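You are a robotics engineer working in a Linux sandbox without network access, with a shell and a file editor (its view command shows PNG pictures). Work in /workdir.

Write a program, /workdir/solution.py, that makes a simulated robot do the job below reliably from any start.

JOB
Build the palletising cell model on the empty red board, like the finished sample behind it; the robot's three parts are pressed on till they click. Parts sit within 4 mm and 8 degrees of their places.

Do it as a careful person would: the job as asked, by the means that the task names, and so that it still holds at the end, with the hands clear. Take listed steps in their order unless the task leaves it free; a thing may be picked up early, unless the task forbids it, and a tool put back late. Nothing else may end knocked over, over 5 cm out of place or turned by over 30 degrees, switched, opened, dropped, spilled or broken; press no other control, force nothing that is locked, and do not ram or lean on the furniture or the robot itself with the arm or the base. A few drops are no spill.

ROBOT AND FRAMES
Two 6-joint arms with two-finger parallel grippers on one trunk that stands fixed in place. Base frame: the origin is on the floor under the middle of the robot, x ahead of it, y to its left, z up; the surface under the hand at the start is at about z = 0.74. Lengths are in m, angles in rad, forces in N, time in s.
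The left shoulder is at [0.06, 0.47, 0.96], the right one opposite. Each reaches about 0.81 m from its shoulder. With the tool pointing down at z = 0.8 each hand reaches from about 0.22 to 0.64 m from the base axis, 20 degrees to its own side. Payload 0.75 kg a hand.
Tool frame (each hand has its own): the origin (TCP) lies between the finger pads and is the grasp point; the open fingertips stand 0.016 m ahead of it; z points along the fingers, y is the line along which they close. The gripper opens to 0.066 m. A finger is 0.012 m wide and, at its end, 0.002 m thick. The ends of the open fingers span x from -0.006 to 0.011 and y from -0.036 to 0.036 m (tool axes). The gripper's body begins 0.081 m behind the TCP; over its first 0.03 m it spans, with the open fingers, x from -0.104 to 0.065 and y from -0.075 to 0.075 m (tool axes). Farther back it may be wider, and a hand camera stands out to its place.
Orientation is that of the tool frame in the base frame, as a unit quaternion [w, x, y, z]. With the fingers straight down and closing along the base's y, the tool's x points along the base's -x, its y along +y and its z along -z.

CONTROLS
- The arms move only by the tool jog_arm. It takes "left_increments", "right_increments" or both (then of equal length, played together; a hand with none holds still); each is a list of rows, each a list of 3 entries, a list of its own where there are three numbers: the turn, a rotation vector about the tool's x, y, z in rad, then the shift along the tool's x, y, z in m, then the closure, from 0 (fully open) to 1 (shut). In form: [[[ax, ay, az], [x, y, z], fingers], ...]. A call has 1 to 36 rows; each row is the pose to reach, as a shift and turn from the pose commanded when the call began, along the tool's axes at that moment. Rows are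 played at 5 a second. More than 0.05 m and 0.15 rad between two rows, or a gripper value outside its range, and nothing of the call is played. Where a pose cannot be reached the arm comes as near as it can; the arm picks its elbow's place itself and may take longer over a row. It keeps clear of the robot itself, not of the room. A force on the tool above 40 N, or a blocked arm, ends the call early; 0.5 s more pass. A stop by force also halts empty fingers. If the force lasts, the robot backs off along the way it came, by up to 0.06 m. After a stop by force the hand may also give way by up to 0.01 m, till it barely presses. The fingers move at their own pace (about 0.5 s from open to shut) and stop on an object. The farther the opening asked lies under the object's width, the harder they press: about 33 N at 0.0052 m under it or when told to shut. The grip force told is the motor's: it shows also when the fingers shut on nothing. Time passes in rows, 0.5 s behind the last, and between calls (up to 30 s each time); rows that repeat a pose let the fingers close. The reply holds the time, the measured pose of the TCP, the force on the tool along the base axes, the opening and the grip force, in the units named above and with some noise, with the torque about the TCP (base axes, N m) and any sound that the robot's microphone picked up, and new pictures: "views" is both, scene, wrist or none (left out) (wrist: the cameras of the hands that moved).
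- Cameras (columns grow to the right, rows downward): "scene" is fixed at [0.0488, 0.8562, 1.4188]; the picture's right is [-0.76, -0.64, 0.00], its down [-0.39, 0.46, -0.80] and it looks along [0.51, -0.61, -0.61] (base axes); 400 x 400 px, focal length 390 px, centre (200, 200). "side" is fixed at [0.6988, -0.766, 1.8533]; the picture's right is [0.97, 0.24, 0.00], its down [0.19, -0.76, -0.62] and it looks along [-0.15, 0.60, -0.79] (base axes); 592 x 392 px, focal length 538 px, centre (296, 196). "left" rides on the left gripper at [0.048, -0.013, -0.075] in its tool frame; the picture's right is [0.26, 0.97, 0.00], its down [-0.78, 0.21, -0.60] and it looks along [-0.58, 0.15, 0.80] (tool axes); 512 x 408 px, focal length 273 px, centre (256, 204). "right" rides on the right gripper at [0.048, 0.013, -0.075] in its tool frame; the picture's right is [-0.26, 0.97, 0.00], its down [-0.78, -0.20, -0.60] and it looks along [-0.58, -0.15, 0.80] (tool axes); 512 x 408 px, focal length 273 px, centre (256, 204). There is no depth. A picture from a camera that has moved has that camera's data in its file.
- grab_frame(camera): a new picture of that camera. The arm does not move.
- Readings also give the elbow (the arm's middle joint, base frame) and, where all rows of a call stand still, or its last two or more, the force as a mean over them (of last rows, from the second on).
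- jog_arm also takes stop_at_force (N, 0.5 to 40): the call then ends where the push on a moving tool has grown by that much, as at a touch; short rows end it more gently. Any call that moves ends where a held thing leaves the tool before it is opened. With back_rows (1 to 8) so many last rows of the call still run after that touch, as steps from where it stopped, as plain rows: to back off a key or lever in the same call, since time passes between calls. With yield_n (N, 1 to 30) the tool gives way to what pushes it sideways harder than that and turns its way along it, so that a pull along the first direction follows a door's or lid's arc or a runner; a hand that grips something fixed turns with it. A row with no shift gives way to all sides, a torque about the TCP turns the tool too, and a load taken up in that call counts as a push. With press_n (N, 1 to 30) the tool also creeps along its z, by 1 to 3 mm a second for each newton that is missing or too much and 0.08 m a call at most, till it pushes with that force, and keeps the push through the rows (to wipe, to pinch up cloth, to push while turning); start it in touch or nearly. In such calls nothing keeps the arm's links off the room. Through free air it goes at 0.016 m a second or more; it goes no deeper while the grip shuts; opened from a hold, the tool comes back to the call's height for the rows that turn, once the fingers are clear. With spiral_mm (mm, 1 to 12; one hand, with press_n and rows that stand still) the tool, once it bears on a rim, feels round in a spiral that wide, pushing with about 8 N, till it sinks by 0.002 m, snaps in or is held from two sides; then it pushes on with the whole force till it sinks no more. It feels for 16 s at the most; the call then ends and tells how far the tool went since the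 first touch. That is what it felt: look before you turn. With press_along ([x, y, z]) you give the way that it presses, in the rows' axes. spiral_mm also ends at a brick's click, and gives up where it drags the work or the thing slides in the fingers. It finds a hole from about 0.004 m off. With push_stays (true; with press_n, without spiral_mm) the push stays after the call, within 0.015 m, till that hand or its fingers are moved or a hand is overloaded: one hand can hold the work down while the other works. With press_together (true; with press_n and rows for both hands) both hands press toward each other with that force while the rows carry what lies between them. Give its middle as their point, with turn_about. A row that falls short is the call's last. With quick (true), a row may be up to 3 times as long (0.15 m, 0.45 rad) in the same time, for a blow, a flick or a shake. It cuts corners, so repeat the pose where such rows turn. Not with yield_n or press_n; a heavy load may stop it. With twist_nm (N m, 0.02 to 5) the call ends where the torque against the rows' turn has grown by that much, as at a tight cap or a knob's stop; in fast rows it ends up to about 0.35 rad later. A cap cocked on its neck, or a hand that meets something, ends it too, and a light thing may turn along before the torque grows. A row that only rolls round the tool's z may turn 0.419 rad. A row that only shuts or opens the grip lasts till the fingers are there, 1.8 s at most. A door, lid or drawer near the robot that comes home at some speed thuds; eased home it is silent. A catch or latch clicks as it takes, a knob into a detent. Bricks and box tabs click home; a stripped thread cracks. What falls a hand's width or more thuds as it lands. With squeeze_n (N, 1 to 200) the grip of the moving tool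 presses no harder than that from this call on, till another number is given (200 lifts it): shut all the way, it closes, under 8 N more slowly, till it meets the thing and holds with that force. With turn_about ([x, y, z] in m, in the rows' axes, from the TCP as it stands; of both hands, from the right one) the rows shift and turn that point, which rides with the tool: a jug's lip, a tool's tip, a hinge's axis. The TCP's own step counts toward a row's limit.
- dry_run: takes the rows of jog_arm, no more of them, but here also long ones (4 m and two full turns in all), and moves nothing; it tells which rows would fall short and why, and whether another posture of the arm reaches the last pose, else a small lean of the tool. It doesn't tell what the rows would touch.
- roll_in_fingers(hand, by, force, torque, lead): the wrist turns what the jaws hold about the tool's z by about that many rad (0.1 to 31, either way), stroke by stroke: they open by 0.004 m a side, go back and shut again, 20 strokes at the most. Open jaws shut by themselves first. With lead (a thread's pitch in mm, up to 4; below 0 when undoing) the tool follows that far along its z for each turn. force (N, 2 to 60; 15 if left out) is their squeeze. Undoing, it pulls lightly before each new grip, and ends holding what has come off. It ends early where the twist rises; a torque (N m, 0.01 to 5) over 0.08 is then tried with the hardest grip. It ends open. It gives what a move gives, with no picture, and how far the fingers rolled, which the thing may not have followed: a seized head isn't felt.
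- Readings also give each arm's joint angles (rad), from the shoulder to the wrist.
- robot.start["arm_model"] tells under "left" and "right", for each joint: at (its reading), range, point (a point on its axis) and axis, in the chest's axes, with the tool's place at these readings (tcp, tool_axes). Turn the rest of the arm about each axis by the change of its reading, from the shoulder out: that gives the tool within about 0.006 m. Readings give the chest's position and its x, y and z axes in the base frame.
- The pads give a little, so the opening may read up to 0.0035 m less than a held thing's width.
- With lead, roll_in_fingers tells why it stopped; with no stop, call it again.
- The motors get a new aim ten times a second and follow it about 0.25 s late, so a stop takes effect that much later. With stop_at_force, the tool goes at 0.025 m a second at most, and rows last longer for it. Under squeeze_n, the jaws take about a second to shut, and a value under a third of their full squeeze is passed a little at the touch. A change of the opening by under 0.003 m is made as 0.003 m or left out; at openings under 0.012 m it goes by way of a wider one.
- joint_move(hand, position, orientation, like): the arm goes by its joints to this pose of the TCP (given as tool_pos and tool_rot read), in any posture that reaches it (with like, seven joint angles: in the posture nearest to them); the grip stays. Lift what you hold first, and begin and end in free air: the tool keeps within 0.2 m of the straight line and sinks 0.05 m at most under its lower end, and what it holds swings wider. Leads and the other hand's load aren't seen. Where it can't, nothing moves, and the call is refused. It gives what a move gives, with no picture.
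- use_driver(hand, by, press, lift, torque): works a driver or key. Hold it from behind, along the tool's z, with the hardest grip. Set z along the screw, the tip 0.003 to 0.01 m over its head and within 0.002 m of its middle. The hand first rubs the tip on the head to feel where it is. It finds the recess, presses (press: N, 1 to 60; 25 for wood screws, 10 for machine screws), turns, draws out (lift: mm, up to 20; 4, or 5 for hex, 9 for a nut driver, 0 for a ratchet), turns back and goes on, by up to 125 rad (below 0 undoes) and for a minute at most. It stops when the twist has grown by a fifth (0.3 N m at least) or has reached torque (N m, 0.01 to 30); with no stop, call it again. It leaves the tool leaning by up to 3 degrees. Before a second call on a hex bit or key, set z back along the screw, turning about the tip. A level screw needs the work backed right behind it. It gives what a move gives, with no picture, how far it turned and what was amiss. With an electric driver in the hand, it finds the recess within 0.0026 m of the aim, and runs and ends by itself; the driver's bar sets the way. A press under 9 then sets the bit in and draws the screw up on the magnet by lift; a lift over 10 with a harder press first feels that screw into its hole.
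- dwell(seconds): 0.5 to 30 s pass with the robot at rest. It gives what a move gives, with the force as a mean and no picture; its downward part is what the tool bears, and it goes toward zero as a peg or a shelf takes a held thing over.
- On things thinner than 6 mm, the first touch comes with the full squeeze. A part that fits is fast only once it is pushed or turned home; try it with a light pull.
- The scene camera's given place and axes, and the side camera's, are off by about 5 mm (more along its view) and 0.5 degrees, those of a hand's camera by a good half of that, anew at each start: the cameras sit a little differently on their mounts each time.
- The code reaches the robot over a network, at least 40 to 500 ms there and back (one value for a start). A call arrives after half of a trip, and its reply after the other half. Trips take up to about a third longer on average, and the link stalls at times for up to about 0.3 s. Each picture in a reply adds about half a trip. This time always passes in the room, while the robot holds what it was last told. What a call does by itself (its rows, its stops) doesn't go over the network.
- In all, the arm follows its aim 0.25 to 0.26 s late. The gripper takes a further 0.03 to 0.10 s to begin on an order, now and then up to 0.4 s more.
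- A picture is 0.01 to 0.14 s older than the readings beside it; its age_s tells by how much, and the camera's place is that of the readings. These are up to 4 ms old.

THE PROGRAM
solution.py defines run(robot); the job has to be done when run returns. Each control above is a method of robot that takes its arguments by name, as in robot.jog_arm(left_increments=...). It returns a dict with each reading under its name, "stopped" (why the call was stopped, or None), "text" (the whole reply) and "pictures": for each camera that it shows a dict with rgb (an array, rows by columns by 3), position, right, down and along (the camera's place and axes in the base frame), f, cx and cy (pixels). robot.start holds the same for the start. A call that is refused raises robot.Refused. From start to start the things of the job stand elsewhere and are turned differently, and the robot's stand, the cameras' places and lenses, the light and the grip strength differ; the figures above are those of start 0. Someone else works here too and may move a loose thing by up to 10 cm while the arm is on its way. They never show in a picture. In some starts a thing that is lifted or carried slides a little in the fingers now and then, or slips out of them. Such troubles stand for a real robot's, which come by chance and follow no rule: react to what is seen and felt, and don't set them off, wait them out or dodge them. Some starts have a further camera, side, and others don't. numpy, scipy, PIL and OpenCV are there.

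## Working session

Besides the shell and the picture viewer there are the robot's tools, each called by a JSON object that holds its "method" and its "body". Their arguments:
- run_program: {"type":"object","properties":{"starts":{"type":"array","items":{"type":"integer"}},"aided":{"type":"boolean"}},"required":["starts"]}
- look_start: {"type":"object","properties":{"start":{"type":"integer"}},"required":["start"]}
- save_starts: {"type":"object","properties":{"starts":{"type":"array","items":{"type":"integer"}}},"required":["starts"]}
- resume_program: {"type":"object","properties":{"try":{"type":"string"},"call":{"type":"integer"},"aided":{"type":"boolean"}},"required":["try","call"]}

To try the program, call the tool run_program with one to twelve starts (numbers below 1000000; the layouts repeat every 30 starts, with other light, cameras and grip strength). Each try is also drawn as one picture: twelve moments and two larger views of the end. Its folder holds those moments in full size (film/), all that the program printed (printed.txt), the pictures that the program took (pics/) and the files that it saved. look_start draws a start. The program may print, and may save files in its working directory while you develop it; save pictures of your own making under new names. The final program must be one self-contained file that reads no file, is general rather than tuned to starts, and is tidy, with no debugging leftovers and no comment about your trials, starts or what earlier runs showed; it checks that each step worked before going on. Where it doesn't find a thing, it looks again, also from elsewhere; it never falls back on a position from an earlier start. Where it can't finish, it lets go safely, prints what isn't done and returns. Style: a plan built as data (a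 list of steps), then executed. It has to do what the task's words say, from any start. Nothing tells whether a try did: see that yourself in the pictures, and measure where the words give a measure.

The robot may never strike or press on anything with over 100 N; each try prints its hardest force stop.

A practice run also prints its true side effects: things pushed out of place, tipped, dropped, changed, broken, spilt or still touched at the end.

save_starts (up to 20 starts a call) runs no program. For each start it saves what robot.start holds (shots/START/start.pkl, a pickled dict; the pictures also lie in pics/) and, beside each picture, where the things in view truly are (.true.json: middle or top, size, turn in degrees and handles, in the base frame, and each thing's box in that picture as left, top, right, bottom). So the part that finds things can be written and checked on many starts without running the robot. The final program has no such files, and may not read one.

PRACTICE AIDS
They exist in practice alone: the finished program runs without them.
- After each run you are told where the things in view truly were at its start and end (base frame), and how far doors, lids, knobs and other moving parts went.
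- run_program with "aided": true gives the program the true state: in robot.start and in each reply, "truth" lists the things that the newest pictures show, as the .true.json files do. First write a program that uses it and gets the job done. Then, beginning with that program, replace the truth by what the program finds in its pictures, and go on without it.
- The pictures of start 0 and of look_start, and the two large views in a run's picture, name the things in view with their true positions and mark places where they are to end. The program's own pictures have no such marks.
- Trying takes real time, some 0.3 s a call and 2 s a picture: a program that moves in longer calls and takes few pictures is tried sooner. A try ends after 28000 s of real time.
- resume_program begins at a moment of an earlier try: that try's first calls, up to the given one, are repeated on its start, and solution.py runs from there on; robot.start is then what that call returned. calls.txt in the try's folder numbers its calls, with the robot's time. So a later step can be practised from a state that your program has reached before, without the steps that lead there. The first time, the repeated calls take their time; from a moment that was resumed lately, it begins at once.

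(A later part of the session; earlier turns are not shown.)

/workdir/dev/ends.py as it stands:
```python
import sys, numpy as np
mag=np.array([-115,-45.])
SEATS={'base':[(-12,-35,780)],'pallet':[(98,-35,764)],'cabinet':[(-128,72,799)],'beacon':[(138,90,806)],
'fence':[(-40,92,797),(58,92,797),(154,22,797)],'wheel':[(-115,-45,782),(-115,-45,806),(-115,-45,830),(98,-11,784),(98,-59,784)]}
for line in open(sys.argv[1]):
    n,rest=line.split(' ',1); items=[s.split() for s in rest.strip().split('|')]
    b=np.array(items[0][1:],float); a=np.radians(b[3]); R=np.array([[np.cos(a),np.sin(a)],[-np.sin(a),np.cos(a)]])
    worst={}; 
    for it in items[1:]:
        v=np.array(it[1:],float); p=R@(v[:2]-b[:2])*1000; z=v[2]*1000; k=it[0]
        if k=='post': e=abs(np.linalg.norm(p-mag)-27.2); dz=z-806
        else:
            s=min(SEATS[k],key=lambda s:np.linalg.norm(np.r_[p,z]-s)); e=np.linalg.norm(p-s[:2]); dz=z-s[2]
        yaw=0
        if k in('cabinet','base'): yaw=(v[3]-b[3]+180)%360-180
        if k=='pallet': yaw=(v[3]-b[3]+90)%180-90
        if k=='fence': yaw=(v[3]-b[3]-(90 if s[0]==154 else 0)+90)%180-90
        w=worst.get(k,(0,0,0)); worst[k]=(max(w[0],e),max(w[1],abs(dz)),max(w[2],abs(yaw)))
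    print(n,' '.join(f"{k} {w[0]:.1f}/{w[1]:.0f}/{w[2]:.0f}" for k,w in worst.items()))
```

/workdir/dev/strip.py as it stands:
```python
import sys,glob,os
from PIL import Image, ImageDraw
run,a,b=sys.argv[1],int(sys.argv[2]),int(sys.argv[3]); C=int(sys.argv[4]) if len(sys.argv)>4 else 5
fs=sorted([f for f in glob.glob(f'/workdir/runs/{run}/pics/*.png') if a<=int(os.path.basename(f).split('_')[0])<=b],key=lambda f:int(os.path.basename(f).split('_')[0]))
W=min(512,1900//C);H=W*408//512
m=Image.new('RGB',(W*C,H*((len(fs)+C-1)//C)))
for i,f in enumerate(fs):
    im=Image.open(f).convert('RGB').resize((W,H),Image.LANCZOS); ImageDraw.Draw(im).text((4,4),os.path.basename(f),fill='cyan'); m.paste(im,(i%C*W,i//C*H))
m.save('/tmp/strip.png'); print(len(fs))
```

View /tmp/strip.png

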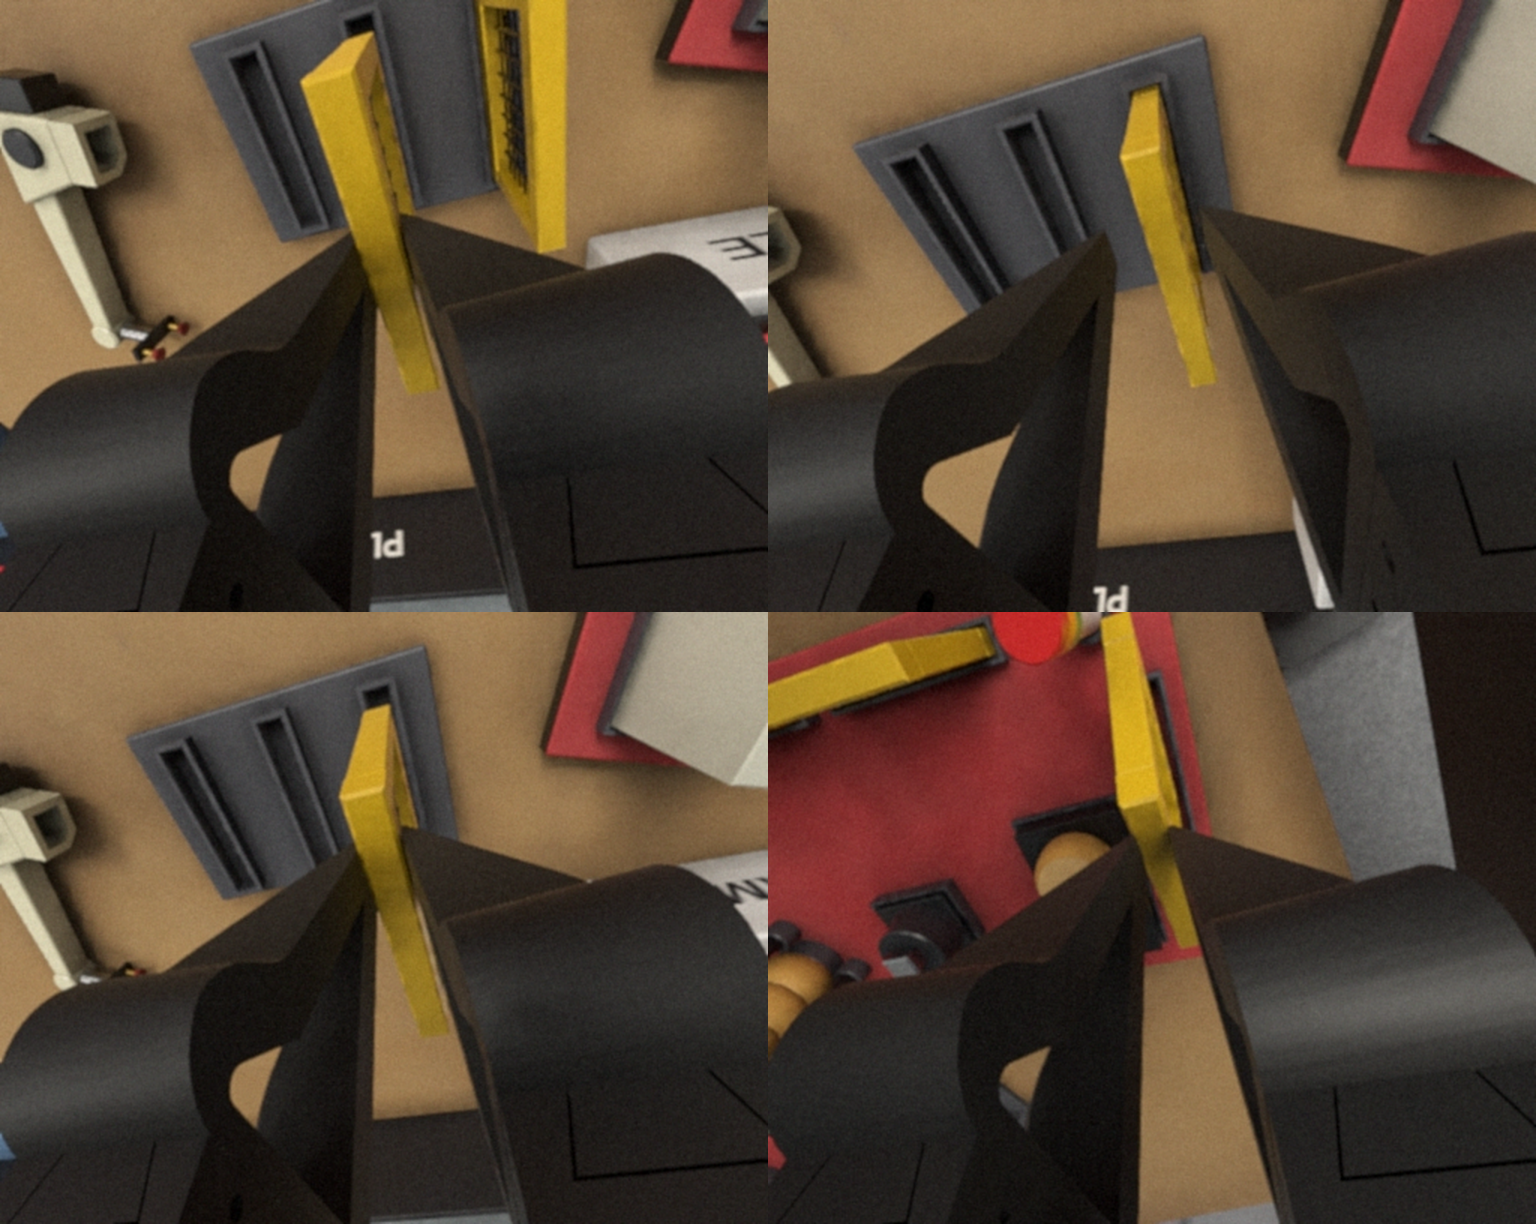

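```bash
cd /workdir && cat src/l_mover.py src/g_arm.py
```

```text
# ---------------------------------------------------------------- getting about

PARK = np.array([0, -0.3, 1.7, 0, 1.6, 0])
ROOMY = JOINT_LOW + [0.3, 0.3, ELBOW_OFFSET + SAFE_BEND, 0.3, 0.3, 0.3]
Way = namedtuple("Way", "cost clear worst stops")


@functools.lru_cache(maxsize=None)
def outlooks():
    """Camera poses round a point that show it in the part of the picture which the fingers leave free."""
    sights = [rot_z(bearing * DEG) @ rot_y((90 + dip) * DEG)
              for bearing in range(0, 360, 20) for dip in range(20, 90, 15)]
    rolls = [rot_z(roll * DEG) @ rot(-17 * DEG * X) for roll in range(0, 360, 30)]
    return np.array([[pose(R @ roll, -distance * R[:, 2]) for roll in rolls]
                     for R in sights for distance in (0.15, 0.2, 0.26, 0.33, 0.42)])


class Mover:
    """Moves one arm about without touching anything, as things stand when it is made."""

    def __init__(self, world, arm, blind=False):
        self.world, self.arm, self.other = world, arm, arm.other
        self.relief = world.relief(more=[UNSEEN] * blind)
        self.carried = world.carried(arm)
        self.few = thinned(self.carried, 0.02)
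        self.other_balls = self.balls(self.other, self.other.pose, thinned(world.carried(self.other), 0.02))

    @staticmethod
    def balls(arm, tools, points):
        centres, radii = arm_balls(arm.side, tools)
        return np.concatenate([centres, apply_all(tools, points)], -2), np.r_[radii, [0.006] * len(points)]

    def apart(self, tools):
        return balls_apart(self.balls(self.arm, tools, self.few), self.other_balls)

    def crowding(self, tools):
        apart = self.apart(tools)
        return (self.relief.crowding(self.arm.side, tools, self.carried)
                + sum(weight * (apart < margin + 0.005) for margin, weight in MARGINS))

    def tools_along(self, stops):
        return np.array([self.arm.calibration.tool(q)
                         for a, b in zip(stops, stops[1:]) for q in [a, *joint_line(a, b, 0.05)]])

    def above(self, q, least=0.0):
        """The joint readings at which the hand is clear, as little as may be above where it is at q."""
        calibration, options = self.arm.calibration, []
        T = calibration.tool(q)
        foot = self.carried[apply(T, self.carried)[:, 2].argmin()]
        for height in np.arange(0, 0.2, 0.015):
            q = calibration.joints(self.arm.raised(T, height, foot), q)
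            if height >= least:
                crowding = self.relief.crowding(self.arm.side, shifted(calibration.tool(q), -0.005 * Z), self.carried)
                options.append((crowding, height, q))
                if crowding == 0:
                    break
        return min(options, key=lambda option: option[:2])[2]

    def rise(self):
        q = self.above(self.arm.q)
        if np.abs(q - self.arm.q).max() > 0.015:
            self.arm.glide(self.arm.calibration.tool(q), 0.02)

    def way_to(self, goal):
        """Joint readings to pass on the way; they are bent away from the straight line till it is clear."""
        start, random = self.arm.q, np.random.default_rng(0)
        ends = self.crowding(self.tools_along([start, start]))[0] + self.crowding(self.tools_along([goal, goal]))[0]

        def rate(stops):
            crowding = self.crowding(self.tools_along([start, *stops, goal]))
            return Way(crowding.sum() + 0.02 * len(crowding), crowding.sum() <= 2 * ends + 2, crowding.max(), stops)

        best = rate([])
        for attempt in range(200):
            if best.clear:
                break
            stops = best.stops
            if not (len(stops) and attempt % 3):
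                stops = start + np.outer(np.sort(random.random(2)) ** [2, 0.5], goal - start)
            change = random.normal(size=(2, 6)) * [0.2, 0.2, 0.25, 0.2, 0.3, 0.4] - [0, 0.25, 0, 0, 0, 0]
            stops = np.clip(stops + change * random.random((2, 1)) * (0.5 + attempt / 100), ROOMY, JOINT_HIGH - 0.05)
            best = min(best, rate(stops), key=lambda way: way.cost)
        if best.worst >= 100 > ends:
            raise Trouble("there is no free way for the arm")
        return [*best.stops, goal]

    def make_room(self, *stops):
        """Sends the other hand home if it is idle and near this one's way."""
        if (not self.world.riders(self.other) and np.abs(self.other.q - PARK).max() > 0.1
                and self.apart(self.tools_along([self.arm.q, *stops])).min() < 0.06):
            Mover(self.world, self.other).travel(PARK, False)
            self.__init__(self.world, self.arm)

    def travel(self, goal, first_right=True):
        self.rise()
        if first_right:
            self.make_room(goal)
        for q in self.way_to(goal):
            self.arm.swing(q)
        for thing in self.world.riders(self.arm):
            thing.disturb(0.7 * DEG, 0.5 * MM)

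    def joints(self, tool):
        cost, q = posture_costs(self.arm, tool, True)
        if cost == np.inf:
            raise Trouble("that is out of the arm's reach")
        return self.arm.calibration.joints(tool, q)

    def approach(self, tool, least):
        """Goes to a clear place straight above that pose of the tool."""
        q = self.joints(tool)
        high = self.above(q, least)
        self.make_room(high, q)
        self.travel(high)

    def hidden(self, points, eyes, but):
        """The share of the points that something hides from each eye."""
        other_hand = [(shape, self.other.pose) for shape in (BODY, fingers(round(self.other.width / MM)))]
        scene = self.world.scene(but) + other_hand
        centres, radii = (values[-6:] for values in arm_balls(self.other.side, self.other.pose))
        shares = []
        for point in points:
            rays, to = eyes - point, centres - point
            along = np.clip(rays @ to.T / (rays ** 2).sum(1, keepdims=True), 0, 1)
            blocked = (np.linalg.norm(along[..., None] * rays[:, None] - to, axis=2) < radii).any(1)
            for shape, T in scene:
                blocked |= shape.cast(apply(inv(T), point), rays @ T[:3, :3])[0] < 1
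            shares.append(blocked)
        return np.mean(shares, 0)

    def outlook(self, points, but=(), earlier=(), distance=0.15, dip=35 * DEG, across=0 * Z):
        """The cost and joint readings of the best view of the points, from a new side and across a given direction."""
        centre, cameras = points.mean(0), outlooks().copy()
        offsets = cameras[:, 0, :3, 3].copy()
        cameras[..., :3, 3] += centre
        tools = cameras @ inv(self.world.cameras[self.arm].local)
        costs, q = posture_costs(self.arm, tools, True)
        view_costs = (8 * np.abs(np.linalg.norm(offsets, axis=1) - distance)
                      + 4 * self.hidden(points, centre + offsets, but)
                      + (np.arcsin(unit(offsets)[:, 2]) - dip) ** 2 + 2 * (unit(offsets) @ across) ** 2
                      + sum(2 * np.maximum(unit(offsets) @ unit(eye - centre), 0) ** 4 for eye in earlier))
        costs = (0.5 * costs + view_costs[:, None] + 0.08 * np.abs(q - self.arm.q).sum(-1)).ravel()
        order = np.argsort(costs)[:np.isfinite(costs).sum()]
        for batch in np.array_split(order, len(order) // 40 + 1):
            poses = tools.reshape(-1, 4, 4)[batch]
            clear = (self.crowding(poses) == 0) & (self.apart(poses) > 0.04)
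            if clear.any():
                return costs[batch[clear][0]], q.reshape(-1, 6)[batch[clear][0]]
        return np.inf, None


# ---------------------------------------------------------------- moving an arm

SAG = np.array([0, -2.7, -1.0, -10, -5.5, -15]) * 1e-3
PLAY = np.array([2.8, 5.5, 0.5, 2.5, 3.0, 3.5]) * 1e-3
PLAY_UNDER_LOAD = np.array([0, 1.5, 1.1, 0, 0, 0]) * 1e-3
AIM_NOISE = np.array([1.3, 2.0, 3.5, 2.0, 3.0, 2.0]) * 1e-3
STIFFNESS = np.array([150, 230, 260, 45, 130, 10])
EMPTY, SAFE_BEND = 0.0025, 0.45
PAD = np.array([0.003, 0.0, 0.008])
WORTH_MOVING = np.array([0.5, 0.8, 1.2, 1.5, 1.5, 2.5]) * 1e-3


def joint_line(start, goal, step):
    return np.linspace(start, goal, int(np.abs(goal - start) @ [1, 1, 0.8, 0.4, 0.4, 0.3] / step) + 2)[1:]


class Arm:
    """One arm. Poses are where the tool truly is; joint play and sag are allowed for."""

    def __init__(self, robot, name, belief):
        self.robot, self.name, self.side = robot, name, SIDES[name]
        self.calibration = Calibration(belief, self.side)
        self.q, self.other, self.clicked, self.adrift, self.mishaps = None, None, False, False, []
        self.lag_state, self.lag_cov = np.zeros((6, 2)), np.tile(np.eye(2) * 0.003 ** 2, (6, 1, 1))
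        self.read(robot.start)
        self.closure = 1 - min(self.width / FULL_OPENING, 1.0)
        self.aim = self.q + self.lag(self.q, 0)

    def read(self, reply):
        seven = reply[self.name + "_joint angles"]
        w, x, y, z = reply[self.name + "_tool_rot"]
        self.width, self.force = reply[self.name + "_width"], np.array(reply[self.name + "_contact_force"])
        self.set_reading(pose(Rotation.from_quat([x, y, z, w]).as_matrix(), reply[self.name + "_tool_pos"]),
                         np.delete(seven, 2), 0.9e-3, 0.6e-3)

    def set_reading(self, T, q, turn_noise, joint_noise):
        weight = np.r_[[1 / turn_noise] * 3, [1 / 0.12e-3] * 3]
        chain = links(self.side, q)
        J = jacobian(chain) * weight[:, None]
        q = q + np.linalg.solve(J.T @ J + np.eye(6) / joint_noise ** 2, J.T @ (weight * twist_between(chain.tool, T)))
        travelled = 0.0 if self.q is None else np.abs(q - self.q) @ [1, 1, 1, 0.5, 0.5, 0.3]
        if travelled > 0.005:
            self.calibration.moved_by(travelled)
            self.lag_cov += np.eye(2) * 0.002 ** 2 * min(1, travelled / 0.3)
        self.q = q

    @property
    def pose(self):
        return self.calibration.tool(self.q)

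    @property
    def span(self):
        """The width of what the fingers hold, as the pads give a little."""
        return self.width + 0.0012

    def slopes(self):
        return self.calibration.slopes(self.q)

    def lag(self, q, heading):
        """How far the command has to lead each joint that moves the given way (0: rests mid-play)."""
        torque = weight_torques(links(self.side, q))
        play = PLAY + PLAY_UNDER_LOAD * np.abs(torque) + self.lag_state[:, 1]
        return SAG * torque + self.lag_state[:, 0] + heading * np.maximum(play, 0.001)

    def learn_lag(self, lead, heading):
        surprise = lead - self.lag(self.q, heading)
        for j in np.flatnonzero(heading):
            h = np.array([1, heading[j]])
            gain = self.lag_cov[j] @ h / (h @ self.lag_cov[j] @ h + AIM_NOISE[j] ** 2)
            self.lag_state[j] += gain * np.clip(surprise[j], -0.01, 0.01)
            self.lag_cov[j] += np.eye(2) * 0.0003 ** 2 - np.outer(gain, h @ self.lag_cov[j])

    def swing(self, goal):
        """Goes straight by the joints to those readings."""
        heading = np.where(np.abs(goal - self.q) > 0.05, np.sign(goal - self.q), 0)
        aim = np.clip(goal + self.lag(goal, heading), JOINT_LOW + 0.005, JOINT_HIGH - 0.005)
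        if self.adrift or min(self.q[4] * np.sign(aim[4]), abs(aim[4])) < 0.12:
            self.move_joints(aim)
        self.play([aim] * 3)

    def move_joints(self, aim):
        """Unlike rows, joint moves tell which way the wrist is to bend, and do not build on the last command."""
        for q in joint_line(self.aim, aim, 0.8):
            T = links(self.side, q).tool
            x, y, z, w = Rotation.from_matrix(T[:3, :3]).as_quat().tolist()
            try:
                reply = self.robot.joint_move(hand=self.name, position=T[:3, 3].tolist(), orientation=[w, x, y, z],
                                              like=np.insert(q, 2, 0).tolist())
            except self.robot.Refused:
                self.play([q])
            else:
                self.adrift = False
                self.finish_move(reply, q, True)

    def finish_move(self, reply, aim, free):
        """Takes in the reply to a move; tells whether it ran to its end. If a free one did not, that is trouble."""
        self.read(reply)
        reset, short = "now the measured one" in reply["text"], "out of reach" in reply["text"]
        self.aim = self.q + self.lag(self.q, 0) if short else aim
        self.adrift |= short
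        for arm in (self, self.other) if reset else ():
            arm.aim, arm.adrift = arm.q, True
        self.clicked |= "snap" in reply["text"]
        if self.closure == 1 and self.width < EMPTY:
            raise Trouble("there is nothing between the fingers")
        if free and (reply["stopped"] or short):
            raise Trouble(reply["stopped"] or "the arm did not get there")
        return not (reply["stopped"] or short)

    def play(self, aims, free=True):
        """Plays joint commands as rows, with more rows where they lie far apart; tells whether all were played."""
        rows = []
        for a, b in zip([self.aim, *aims], aims):
            span = np.abs(b - a) @ np.linalg.norm(jacobian(links(self.side, (a + b) / 2)).reshape(2, 3, 6), axis=1).T
            rows += list(np.linspace(a, b, int(max(span / [0.14, 0.045])) + 2)[1:])
        for first in range(0, len(rows), 36):
            back, part = inv(links(self.side, self.aim).tool), rows[first:first + 36]
            steps = [back @ links(self.side, aim).tool for aim in part]
            try:
                reply = self.robot.jog_arm(**{self.name + "_increments": [
                    [rotvec(T[:3, :3]).tolist(), T[:3, 3].tolist(), self.closure] for T in steps]})
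            except self.robot.Refused as refusal:
                raise Trouble(f"the robot refused a move: {refusal}") from None
            if not self.finish_move(reply, part[-1], free):
                return False
        return True

    def glide(self, target, step=0.012, free=True):
        """Moves the tool straight to the target, and then rests each joint in the middle of its play."""
        start, q, aims = self.pose, self.q, []
        span = twist_between(start, target)
        count = int(min(30, 1 + max(norm(span[3:]) / step, norm(span[:3]) / 0.07)))
        shares = np.r_[np.arange(1, count) / count, 1 - 0.2 / count, 1]
        heading, anchor = np.zeros(6), self.q
        for share in shares:
            q = self.calibration.joints(blend(start, target, share), q)
            going = np.abs(q - anchor) > WORTH_MOVING
            heading, anchor = np.where(going, np.sign(q - anchor), heading), np.where(going, q, anchor)
            aims.append(q + self.lag(q, heading))
        self.play(aims + [aims[-1]] * 2 + [q + self.lag(q, 0)], free)
        if free:
            self.learn_lag(aims[-1] - self.q, heading)

    def settle(self, target, tolerance, focus=PAD, step=0.012):
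        """Glides to the target and corrects till the readings agree, above all at the focus (tool frame)."""
        for slack in (1, 1, 1, 1.2, 1.4, 1.6, 2, 2.5):
            miss, turn = apply(target, focus) - apply(self.pose, focus), twist_between(self.pose, target)[:3]
            if norm(np.r_[miss * [1, 1, 0.6], 0.03 * turn]) < slack * tolerance:
                break
            self.glide(target, step)

    def raised(self, T, height, foot):
        """The pose T, that much higher. Where the elbow would get too straight, the hand leans back about the foot."""
        def bend(tool):
            return np.nan_to_num(self.calibration.postures(tool)[0, 2] - ELBOW_OFFSET)

        high, least = shifted(T, height * Z), min(bend(T) - 0.01, SAFE_BEND)
        back = unit(np.cross(T[:3, 3] - shoulder(self.side), Z))
        options = (turned_about(high, apply(high, foot), lean * DEG * back) for lean in range(45))
        return next((tool for tool in options if bend(tool) > least), high)

    def come(self, target, tolerance, focus=PAD):
        """Gets straight above the target, and then comes down to it."""
        offset = apply(self.pose, focus) - apply(target, focus)
        if norm(offset[:2]) > 0.002 and offset[2] > 0.008:
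            self.glide(self.raised(target, offset[2], focus))
        self.settle(target, tolerance, focus)

    def push(self, q, point, force):
        """Aims so far beyond the readings q that the hand, if it is held there, bears on the point with that force."""
        wrench = np.r_[np.cross(point - self.pose[:3, 3], force), force]
        aim = q + self.lag(q, 0) + jacobian(links(self.side, q)).T @ wrench / STIFFNESS
        return self.play([*np.linspace(self.aim, aim, 4)[1:], aim], False)

    def rest(self):
        self.finish_move(self.robot.dwell(seconds=0.5), self.aim, False)

    def grip(self, opening):
        closure = 1 - min(float(opening) / FULL_OPENING, 1.0)
        if closure != self.closure:
            self.closure = closure
            self.play([self.aim] * 3, False)

    def look(self):
        picture = Picture(self.robot.grab_frame(camera=self.name)["pictures"][self.name])
        self.set_reading(picture.camera @ inv(nominal_mount(self.side)), self.q, 0.3e-3, 0.01)
        return picture
```

```bash
cd /workdir && cat src/j_routes.py
```

```text
# ---------------------------------------------------------------- which hand takes a part, how, and by way of what

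Hold = namedtuple("Hold", "arm tool width cost askew", defaults=(None,))
Route = namedtuple("Route", "cost hold then", defaults=(None,))
Put = namedtuple("Put", "pose final")
Pass = namedtuple("Pass", "giver_pose taker")
NO_ROUTE = Route(np.inf, None)
TRANSFER_COST = 2.0


@functools.lru_cache(maxsize=None)
def meeting_poses(side):
    """Poses of a hand that holds a part out to the other one."""
    return np.array([pose(rot_z(side * (90 + turn) * DEG) @ rot_y((90 + dip) * DEG) @ rot_z(roll * DEG), (x, y, z))
                     for x in (0.36, 0.44) for y in (-0.08, 0, 0.08) for z in (0.9, 0.98, 1.06)
                     for turn in range(-75, 31, 15) for dip in range(-15, 76, 15) for roll in range(0, 360, 30)])


class Router:
    """Finds the cheapest way to bring a part to its place: directly, by way of the table, or from hand to hand."""

    def __init__(self, arms, kind, relief, goal=None, clicks=False):
        self.arms, self.kind, self.relief, self.goal, self.clicks = arms, kind, relief, goal, clicks
        self.all_holds = [Hold(arm, *grasp) for arm in arms for grasp in kind.grasps]
        self.meetings = {}

    def rate(self, holds, T, lenient=False):
        """Each hold's cost with the part at T, and the turn of the part that suits it best."""
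        costs, spins = np.full((len(holds), len(self.kind.spins)), np.inf), self.kind.spins
        for arm in self.arms:
            i = [k for k, hold in enumerate(holds) if hold.arm is arm]
            if i:
                tools = T @ spins @ np.array([holds[k].tool for k in i])[:, None]
                widths = np.repeat([holds[k].width for k in i], len(spins))
                costs[i] = hold_costs(arm, tools.reshape(-1, 4, 4), widths, self.relief, lenient).reshape(len(i), -1)
        return costs.min(1), spins[costs.argmin(1)]

    def picks(self, T, lenient=False, holds=None):
        """The ways to pick the part up at T, best first."""
        holds = self.all_holds if holds is None else holds
        return sorted([h._replace(tool=spin @ h.tool, cost=h.cost + cost)
                       for h, cost, spin in zip(holds, *self.rate(holds, T, lenient)) if cost < np.inf],
                      key=lambda h: h.cost)

    def askew(self, T):
        """Holds with the hand turned or leaning off the part's line; the fingers turn the part as they shut."""
        holds, leans = [], [0] if self.kind.round else [0, 11, -11, 22, -22]
        angles = np.array([a for a in itertools.product(range(-50, 51, 10), leans) if any(a)]) * DEG
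        for hold, spin in itertools.product(self.all_holds, self.kind.spins if self.kind.round else [np.eye(4)]):
            square = T @ spin @ hold.tool
            if square[2, 2] < -0.15 and abs(square[2, 1]) < (0.135 if self.kind.round else 0.42):
                turns, pad = angles @ [Z, unit(np.cross(square[:3, 1], Z))], apply(square, PAD)
                tools = np.array([turned_about(square, pad, turn) for turn in turns])
                widths = np.minimum(hold.width * (1 + np.abs(angles).sum(1) / 2), FULL_OPENING)
                for i in np.flatnonzero(np.isfinite(hold_costs(hold.arm, tools, widths, self.relief, True))):
                    width = self.kind.span(inv(T) @ tools[i], FULL_OPENING)
                    if width < FULL_OPENING - 0.006:
                        cost = hold.cost + 1 + np.abs(angles[i]) @ [4, 6]
                        holds.append(Hold(hold.arm, inv(T) @ tools[i], width, cost, turns[i] @ tools[i, :3, :3]))
        return holds

    def finishes(self, holds, lenient=False):
        """Routes by which these holds put the part straight in its place."""
        costs, spins = self.rate(holds, shifted(self.goal, 0.002 * Z), lenient)
        if self.clicks:
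            off_axis = np.array([norm(apply(hold.tool, PAD)[:2]) for hold in holds])
            costs = np.where(off_axis < 0.012, 1.5 * costs + 80 * off_axis, np.inf)
        return sorted([Route(h.cost + cost, h, Put(self.goal @ spin, True))
                       for h, cost, spin in zip(holds, costs, spins) if cost < np.inf], key=lambda route: route.cost)

    def spots(self, rests):
        """Free and level places between the arms at which the part can be left in one of these rests."""
        places = [(x, y, TABLE_Z) for x in np.arange(0.33, 0.6, 0.015) for y in np.arange(-0.21, 0.22, 0.015)]
        places = np.array(sorted(places, key=lambda p: math.hypot(p[0] - 0.06, abs(p[1]) + 0.47)))
        found = []
        for T in (at(yaw=yaw) @ rest for rest in rests for yaw in range(0, self.kind.period(rest), 30)):
            T = shifted(T, -apply(T, self.kind.shape.middle) * [1, 1, 0])
            points = places[:, None] + thinned(apply(T, self.kind.load) * [1, 1, 0], 0.008)
            highest, lowest = -self.relief.gap(points, 0.009).min(1), -self.relief.gap(points, 0).max(1)
            taken, most = [], 12 if self.kind.period(T) < 30 else 3
            for place in (places + highest[:, None] * Z)[(highest - lowest < 0.001) & (highest < DECK * MM + 0.002)]:
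                if len(taken) < most and all(norm(place - other) > 0.04 for other in taken):
                    taken.append(place)
            found += [shifted(T, place) for place in taken]
        return found

    def anywhere(self, hold):
        """A place at which this hold can leave the part for now, or None."""
        for rests in (self.kind.steady, self.kind.rests):
            costs = [(*self.rate([hold], T, True), T) for T in self.spots(rests)]
            cost, spin, T = min(costs, key=lambda option: option[0][0], default=([np.inf], None, None))
            if cost[0] < np.inf:
                return Put(T @ spin[0], False)
        return None

    def onward(self):
        """The routes that may follow a transfer."""
        return self.finishes(self.all_holds) or self.finishes(self.all_holds, True)

    def stations(self):
        """Places on the table from which the part can be taken straight to its place, with the cost of that."""
        onward = varied(self.onward, 16)
        holds, costs = [route.hold for route in onward], [route.cost for route in onward]
        spots = self.spots(self.kind.steady) if onward else ()
        options = [((self.rate(holds, T)[0] + costs).min(), T) for T in spots]
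        return sorted([option for option in options if option[0] < np.inf], key=lambda option: option[0])

    def by_table(self, holds, stations, lenient):
        """For each hold its best route by way of one of these places, best first."""
        routes = [NO_ROUTE] * len(holds)
        for later, T in stations:
            costs, spins = self.rate(holds, T, lenient)
            routes = [cheapest([route, Route(hold.cost + cost + TRANSFER_COST + later, hold, Put(T @ spin, False))])
                      for route, hold, cost, spin in zip(routes, holds, costs, spins)]
        return sorted([route for route in routes if route.hold], key=lambda route: route.cost)

    def meeting(self, giver, taker):
        """The giver's best tool pose for a handover, and its cost."""
        if giver.arm not in self.meetings:
            poses = meeting_poses(giver.arm.side)
            costs = posture_costs(giver.arm, poses)[0] + 3 * (poses[:, 2, 3] - 0.9)
            self.meetings[giver.arm] = poses[costs < 2], costs[costs < 2]
        poses, costs = self.meetings[giver.arm]
        theirs = poses @ (inv(giver.tool) @ taker.tool)
        their_costs, q = posture_costs(taker.arm, theirs)
        costs = costs + their_costs
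        carried = np.vstack([finger_points(FULL_OPENING), apply(inv(giver.tool), self.kind.load)])
        for i in np.argsort(costs)[:min(60, np.isfinite(costs).sum())]:
            back, their_back = (T @ pose(p=-0.06 * Z) for T in (poses[i], theirs[i]))
            their_back_cost, back_q = posture_costs(taker.arm, their_back, True)
            mine, others = arm_balls(giver.arm.side, poses[i]), arm_balls(taker.arm.side, theirs[i])
            if (np.isfinite(their_back_cost + posture_costs(giver.arm, back, True)[0])
                    and np.abs(back_q - q[i]).max() < 1
                    and balls_apart(mine, (others[0][-6:], others[1][-6:])) > 0.03
                    and balls_apart((mine[0][-6:], mine[1][-6:]), others) > 0.03
                    and not self.relief.crowding(giver.arm.side, np.array([poses[i], back]), carried).any()
                    and not self.relief.crowding(taker.arm.side, np.array([theirs[i], their_back]),
                                                 finger_points(FULL_OPENING)).any()):
                return poses[i], costs[i]
        return None, np.inf

    def by_air(self, holds, onward, lenient, patience=400):
        best = NO_ROUTE
        spins = self.kind.spins[::3 if self.kind.round else 1]
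        takers = [(route.hold._replace(tool=spin @ route.hold.tool), route.cost) for route in onward for spin in spins]
        if not takers:
            return best
        a, b = np.array([hold.tool for hold in holds]), np.array([hold.tool for hold, _ in takers])
        facing = a[:, :3, 2] @ b[:, :3, 2].T
        apart = np.linalg.norm(apply_all(a, PAD[None]) - apply_all(b, PAD[None])[:, 0], axis=2)
        other = np.array([hold.arm.side for hold in holds])[:, None] != [hold.arm.side for hold, _ in takers]
        costs = np.add.outer([hold.cost for hold in holds], [cost for _, cost in takers]) + TRANSFER_COST
        costs = np.where(other & (facing < 0.4) & (apart > 0.018), costs + 0.5 * (facing + 1), np.inf)
        order = np.argsort(costs, axis=None)[:min(20000, np.isfinite(costs).sum())]
        for i, j in zip(*np.unravel_index(order, costs.shape)):
            if costs[i, j] + 0.3 > best.cost or patience <= 0:
                break
            giver, taker = holds[i], takers[j][0]
            bodies = [(apply(hold.tool, HAND_BALLS[:, :3]), HAND_BALLS[:, 3]) for hold in (giver, taker)]
            if balls_apart(*bodies) < 0.012:
                continue
            gap, patience = hands_apart(giver.tool, giver.width, taker.tool, taker.width), patience - 1
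            if gap > (0.016 if lenient else 0.022):
                T, cost = self.meeting(giver, taker)
                cost, patience = cost + costs[i, j] + 20 * max(0.04 - gap, 0), patience - 8
                if cost < best.cost:
                    best = Route(cost, giver, Pass(T, taker))
        return best

    def direct(self, holds, lenient=False):
        """The best route with one transfer at most that begins with one of these holds."""
        best = cheapest(self.finishes(holds, lenient))
        if not holds or best.cost < holds[0].cost + TRANSFER_COST + 0.5:
            return best
        return cheapest([best, *self.by_table(varied(holds, 16), self.stations, lenient),
                         self.by_air(holds, self.onward, lenient)])

    def set_down_first(self, holds, rests, lenient, best=NO_ROUTE):
        """The best route that first leaves the part on the table in one of these rests."""
        firsts = [cheapest(self.by_table(holds[::len(holds) // 60 + 1], [(0, T)], True)) for T in self.spots(rests)]
        for first in sorted(firsts, key=lambda route: route.cost)[:24]:
            if first.cost + TRANSFER_COST + 2 < best.cost:
                later = self.direct(self.picks(first.then.pose, lenient), lenient)
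                best = cheapest([best, first._replace(cost=first.cost + later.cost)])
        return best

    def roundabouts(self, holds):
        """Routes with more transfers, the likelier ones first."""
        air_then_table = self.by_air(holds, self.by_table(self.all_holds, self.stations, False), True)
        yield self.set_down_first(holds, self.kind.steady, False, air_then_table)
        later = self.onward
        for rests in (self.kind.steady, self.kind.lying):
            routes = [self.by_air([hold], later, True, 60) for hold in self.all_holds[::len(self.all_holds) // 90 + 1]]
            later = [route for route in routes if route.hold]
            yield self.by_air(holds, later, True)
            yield self.set_down_first(holds, rests, True)

    def route(self, holds, lenient=False):
        """The best route that begins with one of these holds."""
        best = self.direct(holds, lenient)
        if best.hold or not (lenient and holds and self.onward):
            return best
        return next((route for route in self.roundabouts(holds) if route.hold), NO_ROUTE)

    def fetch(self, T, lenient):
        """The best route for the part that lies at T."""
        route = self.route(self.picks(T, lenient), lenient)
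        return self.route(self.picks(T, True, self.askew(T)), True) if lenient and not route.hold else route


def cheapest(routes):
    return min([NO_ROUTE, *routes], key=lambda route: route.cost)


def varied(options, count):
    """The best few holds (or routes) for each arm that are not much alike."""
    chosen = []
    for option in options:
        hold = getattr(option, "hold", option)
        rivals = [h for h in (getattr(o, "hold", o) for o in chosen) if h.arm is hold.arm]
        if len(rivals) < count and all(np.abs(h.tool - hold.tool)[:3].max(0) @ [1, 0, 1, 20] > 0.3 for h in rivals):
            chosen.append(option)
    return chosen
```

```bash
cd /workdir && cat dev/lab.py | head -80; ls runs | cut -c1-3 | sort | uniq -c | tail -12; du -sh runs; df -h . | tail -1
```

```text
import pickle,time,traceback
SC=np.r_[[1/DEG]*3,[1000]*3]
np.set_printoptions(precision=1,suppress=True,linewidth=200)
T0=time.time();LOG=open('log.txt','w');ST={'n':0,'v':0,'t':0,'d':0}
def say(*a):print(f"[{ST['n']} {ST['t']:.0f}s c{time.process_time():.0f} w{time.time()-T0:.0f}]"+' '*ST['d'],*a,file=LOG,flush=True)
def extra(r):return [l for l in r['text'].split('\n') if l and not l.startswith(('left_','right_','chest','time_s','taken','stops so far','left joints allow','right joints allow'))]
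class Rec:
    def __init__(s,robot):s.robot=robot;s.start=robot.start;s.Refused=robot.Refused
    def __getattr__(s,name):
        if name.startswith('__'):raise AttributeError(name)
        def f(**k):
            ST['n']+=1
            try:r=getattr(s.robot,name)(**k)
            except s.Refused as e:say('REFUSED',name,e,k if name=='joint_move' else '');raise
            ST['t']=r.get('time_s',ST['t'])
            if extra(r) and name!='grab_frame':say('TEXT',name,extra(r))
            if r.get('truth'):ST['truth']=r['truth']
            return r
        return f
def brief(x):
    if isinstance(x,Thing):return f'{x.kind.name}@{x.middle*1000}'
    if isinstance(x,Arm):return x.name
    if isinstance(x,Hold):return f'{x.arm.name} pad{apply(x.tool,PAD)*1000} z{x.tool[:3,2]} w{x.width*1000:.0f} c{x.cost:.1f}'
    if isinstance(x,Pass):return f'pass at {x.giver_pose[:3,3]*1000} to {brief(x.taker)}'
    if isinstance(x,Step):return x.name
    return ''
def traced(cls,name,show=lambda r:r):
    old=getattr(cls,name)
    def f(self,*a,**k):
        say('>',name,*[b for b in map(brief,a) if b]);ST['d']+=1
        try:r=old(self,*a,**k)
        except Exception as e:ST['d']-=1;say('!',name,repr(e));raise
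        ST['d']-=1
        if r is not None:say('<',name,show(r))
        return r
    setattr(cls,name,f)
for c,n in((Hands,'pick'),(Hands,'hand_over'),(Hands,'put'),(Hands,'press'),(Scout,'inspect'),(Scout,'hunt'),(Scout,'relocate'),(Builder,'recover'),(Builder,'audit'),(Scout,'confirm'),(Hands,'ease'),(Arm,'move_joints')):traced(c,n)
traced(Builder,'ordered',lambda r:[s.name for s in r])
traced(Builder,'next_pick',lambda r:(r[0].name,brief(r[1]),round(r[2].cost,1),type(r[2].then).__name__))
def patch(cls):
    def deco(f):
        old=getattr(cls,f.__name__);setattr(cls,f.__name__,lambda self,*a,**k:f(old,self,*a,**k))
    return deco
def dump(w,v):
    p=v.picture;im=(255*(p.rgb[...,::-1]/255.)**.7).astype(np.uint8);im=cv2.resize(im,None,fx=2,fy=2,interpolation=cv2.INTER_CUBIC)
    for t in v.tried:
        if t.known:
            L=outline(p,t.kind.shape,t.pose,w.around(t,v),5)
            if len(L.points):
                for q in (p.project(apply(t.pose,L.points))[0]+.5)*2-.5:cv2.circle(im,(int(round(q[0]*8)),int(round(q[1]*8))),8,(0,255,0),-1,cv2.LINE_AA,3)
    cv2.putText(im,f'v{v.n}',(5,25),0,.8,(255,255,255),2);cv2.imwrite(f'v{v.n:03d}.jpg',im,[1,80])
@patch(World)
def look(old,w,arm):
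    v=old(w,arm);ST['v']+=1;v.n=ST['v'];v.tried=[];v.call=ST['n']
    pickle.dump(dict(png=cv2.imencode(".png",v.picture.rgb)[1],call=v.call,arm=arm.name,camera=v.pose,f=v.picture.f,things=[(t.kind.name,t.pose,t.known,getattr(t.parent,'name',None),w.belief.doubt(w.slopes_in(v,t))) for t in w.things],hands=[(a.pose,a.width) for a in w.arms]),open(f'v{v.n:03d}.pkl','wb'))
    return v
@patch(World)
def match(old,w,*a,**k):
    m=old(w,*a,**k);ST['m'].append(m);return m
@patch(World)
def sight(old,w,t,v,*a,**k):
    ST['m']=[];T=inv(v.pose)@t.pose;r=old(w,t,v,*a,**k)
    if ST['m'] and ST.get('surveyed') and r is not None:
        m=ST['m'];v.tried.append(t);R=both(v.pose[:3,:3]);say(f'v{v.n} {v.arm.name[0]} {t.kind.name} {r} {m[0].share:.2f}'+(f'/{max(x.share for x in m[1:]):.2f}' if m[1:] else ''),f'n{m[0].count:.0f}',R@twist_between(T,inv(v.pose)@t.pose)*SC,(t.evidence-t.evidence[0])[1:] if len(t.evidence)>1 else '');dump(w,v)
    return r
def colour_evidence(picture, shape, poses, others):
    """For poses that look much alike: how well the pixels in which they differ go with each."""
    corners = picture.project(np.vstack([apply(T, shape.corners) for T in poses]))[0]
    low, high = np.maximum(corners.min(0) - 8, 1), np.minimum(corners.max(0) + 8, picture.size - 2)
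    step = max(1, int((high - low).max() / 90))
    grid = np.stack(np.meshgrid(*[np.arange(int(a), int(b), step) for a, b in zip(low, high)]), -1).reshape(-1, 2)
    if not len(grid):
        return np.zeros(len(poses))
    paints = np.array([picture.cast(grid.astype(float), [(shape, T)] + others)[1] for T in poses])
    telling = (paints != paints[0]).any(0) & (paints != PAINT["unknown"]).all(0) & (paints != PAINT["finger"]).all(0)
    return likeness(picture)[paints[:, telling], grid[telling, 1], grid[telling, 0]].sum(1) * step / 255

@patch(World)
def learn(old,w,t,v,m):
      1 028
      1 029
      1 030
     11 031
     11 032
     11 033
     11 034
      3 035
     11 036
     10 037
     11 038
     11 039
16G	runs
/dev/vda        252G   18G   64G  22% /
```

```bash
cd /workdir && for d in runs/03[234589]_*; do sed -E 's/^[^:]*: //' $d/printed.txt | grep -v "^The model is built" | grep -E "^(the|there|some|it |that)" ; done | sort | uniq -c | sort -rn | head -40
```

```text
     15 the cabinet does not lie as it seemed to
     12 there is nothing between the fingers
      8 the wheel does not lie as it seemed to
      4 the fence does not lie as it seemed to
      3 the upper arm does not lie as it seemed to
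      3 the arm did not get there
      3 that is out of the arm's reach
      2 there is no room to take the fence that way
      2 there is no free way for the arm
      2 the pallet does not go in
      2 the base does not lie as it seemed to
      1 there is no room to take the forearm that way
      1 the post does not lie in the fingers as it seemed to
      1 the pallet does not lie as it seemed to
      1 the fence does not lie in the fingers as it seemed to
      1 the cabinet does not lie in the fingers as it seemed to
      1 it does not sit right any more
```

```bash
cd /workdir && cmp solution.py dev/final_039.py && echo same
sed -n 1,30p solution.py; tail -14 solution.py
```

```text
same
"""Builds the palletising cell model on the red board, with both arms.

PLAN lists the steps as data, and Builder carries them out. The things are found by fitting their
shapes to the pictures of the hand cameras, which also tell how far the arms lie from their readings.
"""
import contextlib
import copy
import functools
import itertools
import math
from collections import Counter, namedtuple

import cv2
import numpy as np
from scipy.linalg import block_diag
from scipy.spatial import ConvexHull
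from scipy.spatial.transform import Rotation

MM = 0.001
DEG = math.pi / 180
X, Y, Z = np.eye(3)


class Trouble(Exception):
    """A move or a check did not work out; the step is taken up again from a new look."""


class Stuck(Exception):
    """There is no way to go on."""

                    self.hands.let_go(arm)
                if np.abs(arm.q - PARK).max() > 0.1:
                    Mover(self.world, arm).travel(PARK)


def run(robot):
    builder = Builder(robot)
    try:
        builder.build(PLAN)
    except (Stuck, Trouble) as trouble:
        print(trouble)
    builder.clear_hands()
    missing = [step.name for step in PLAN if step.name not in builder.placed or step.name in builder.flaws]
    print("Not done: " + ", ".join(missing) if missing else "The model is built.")
```

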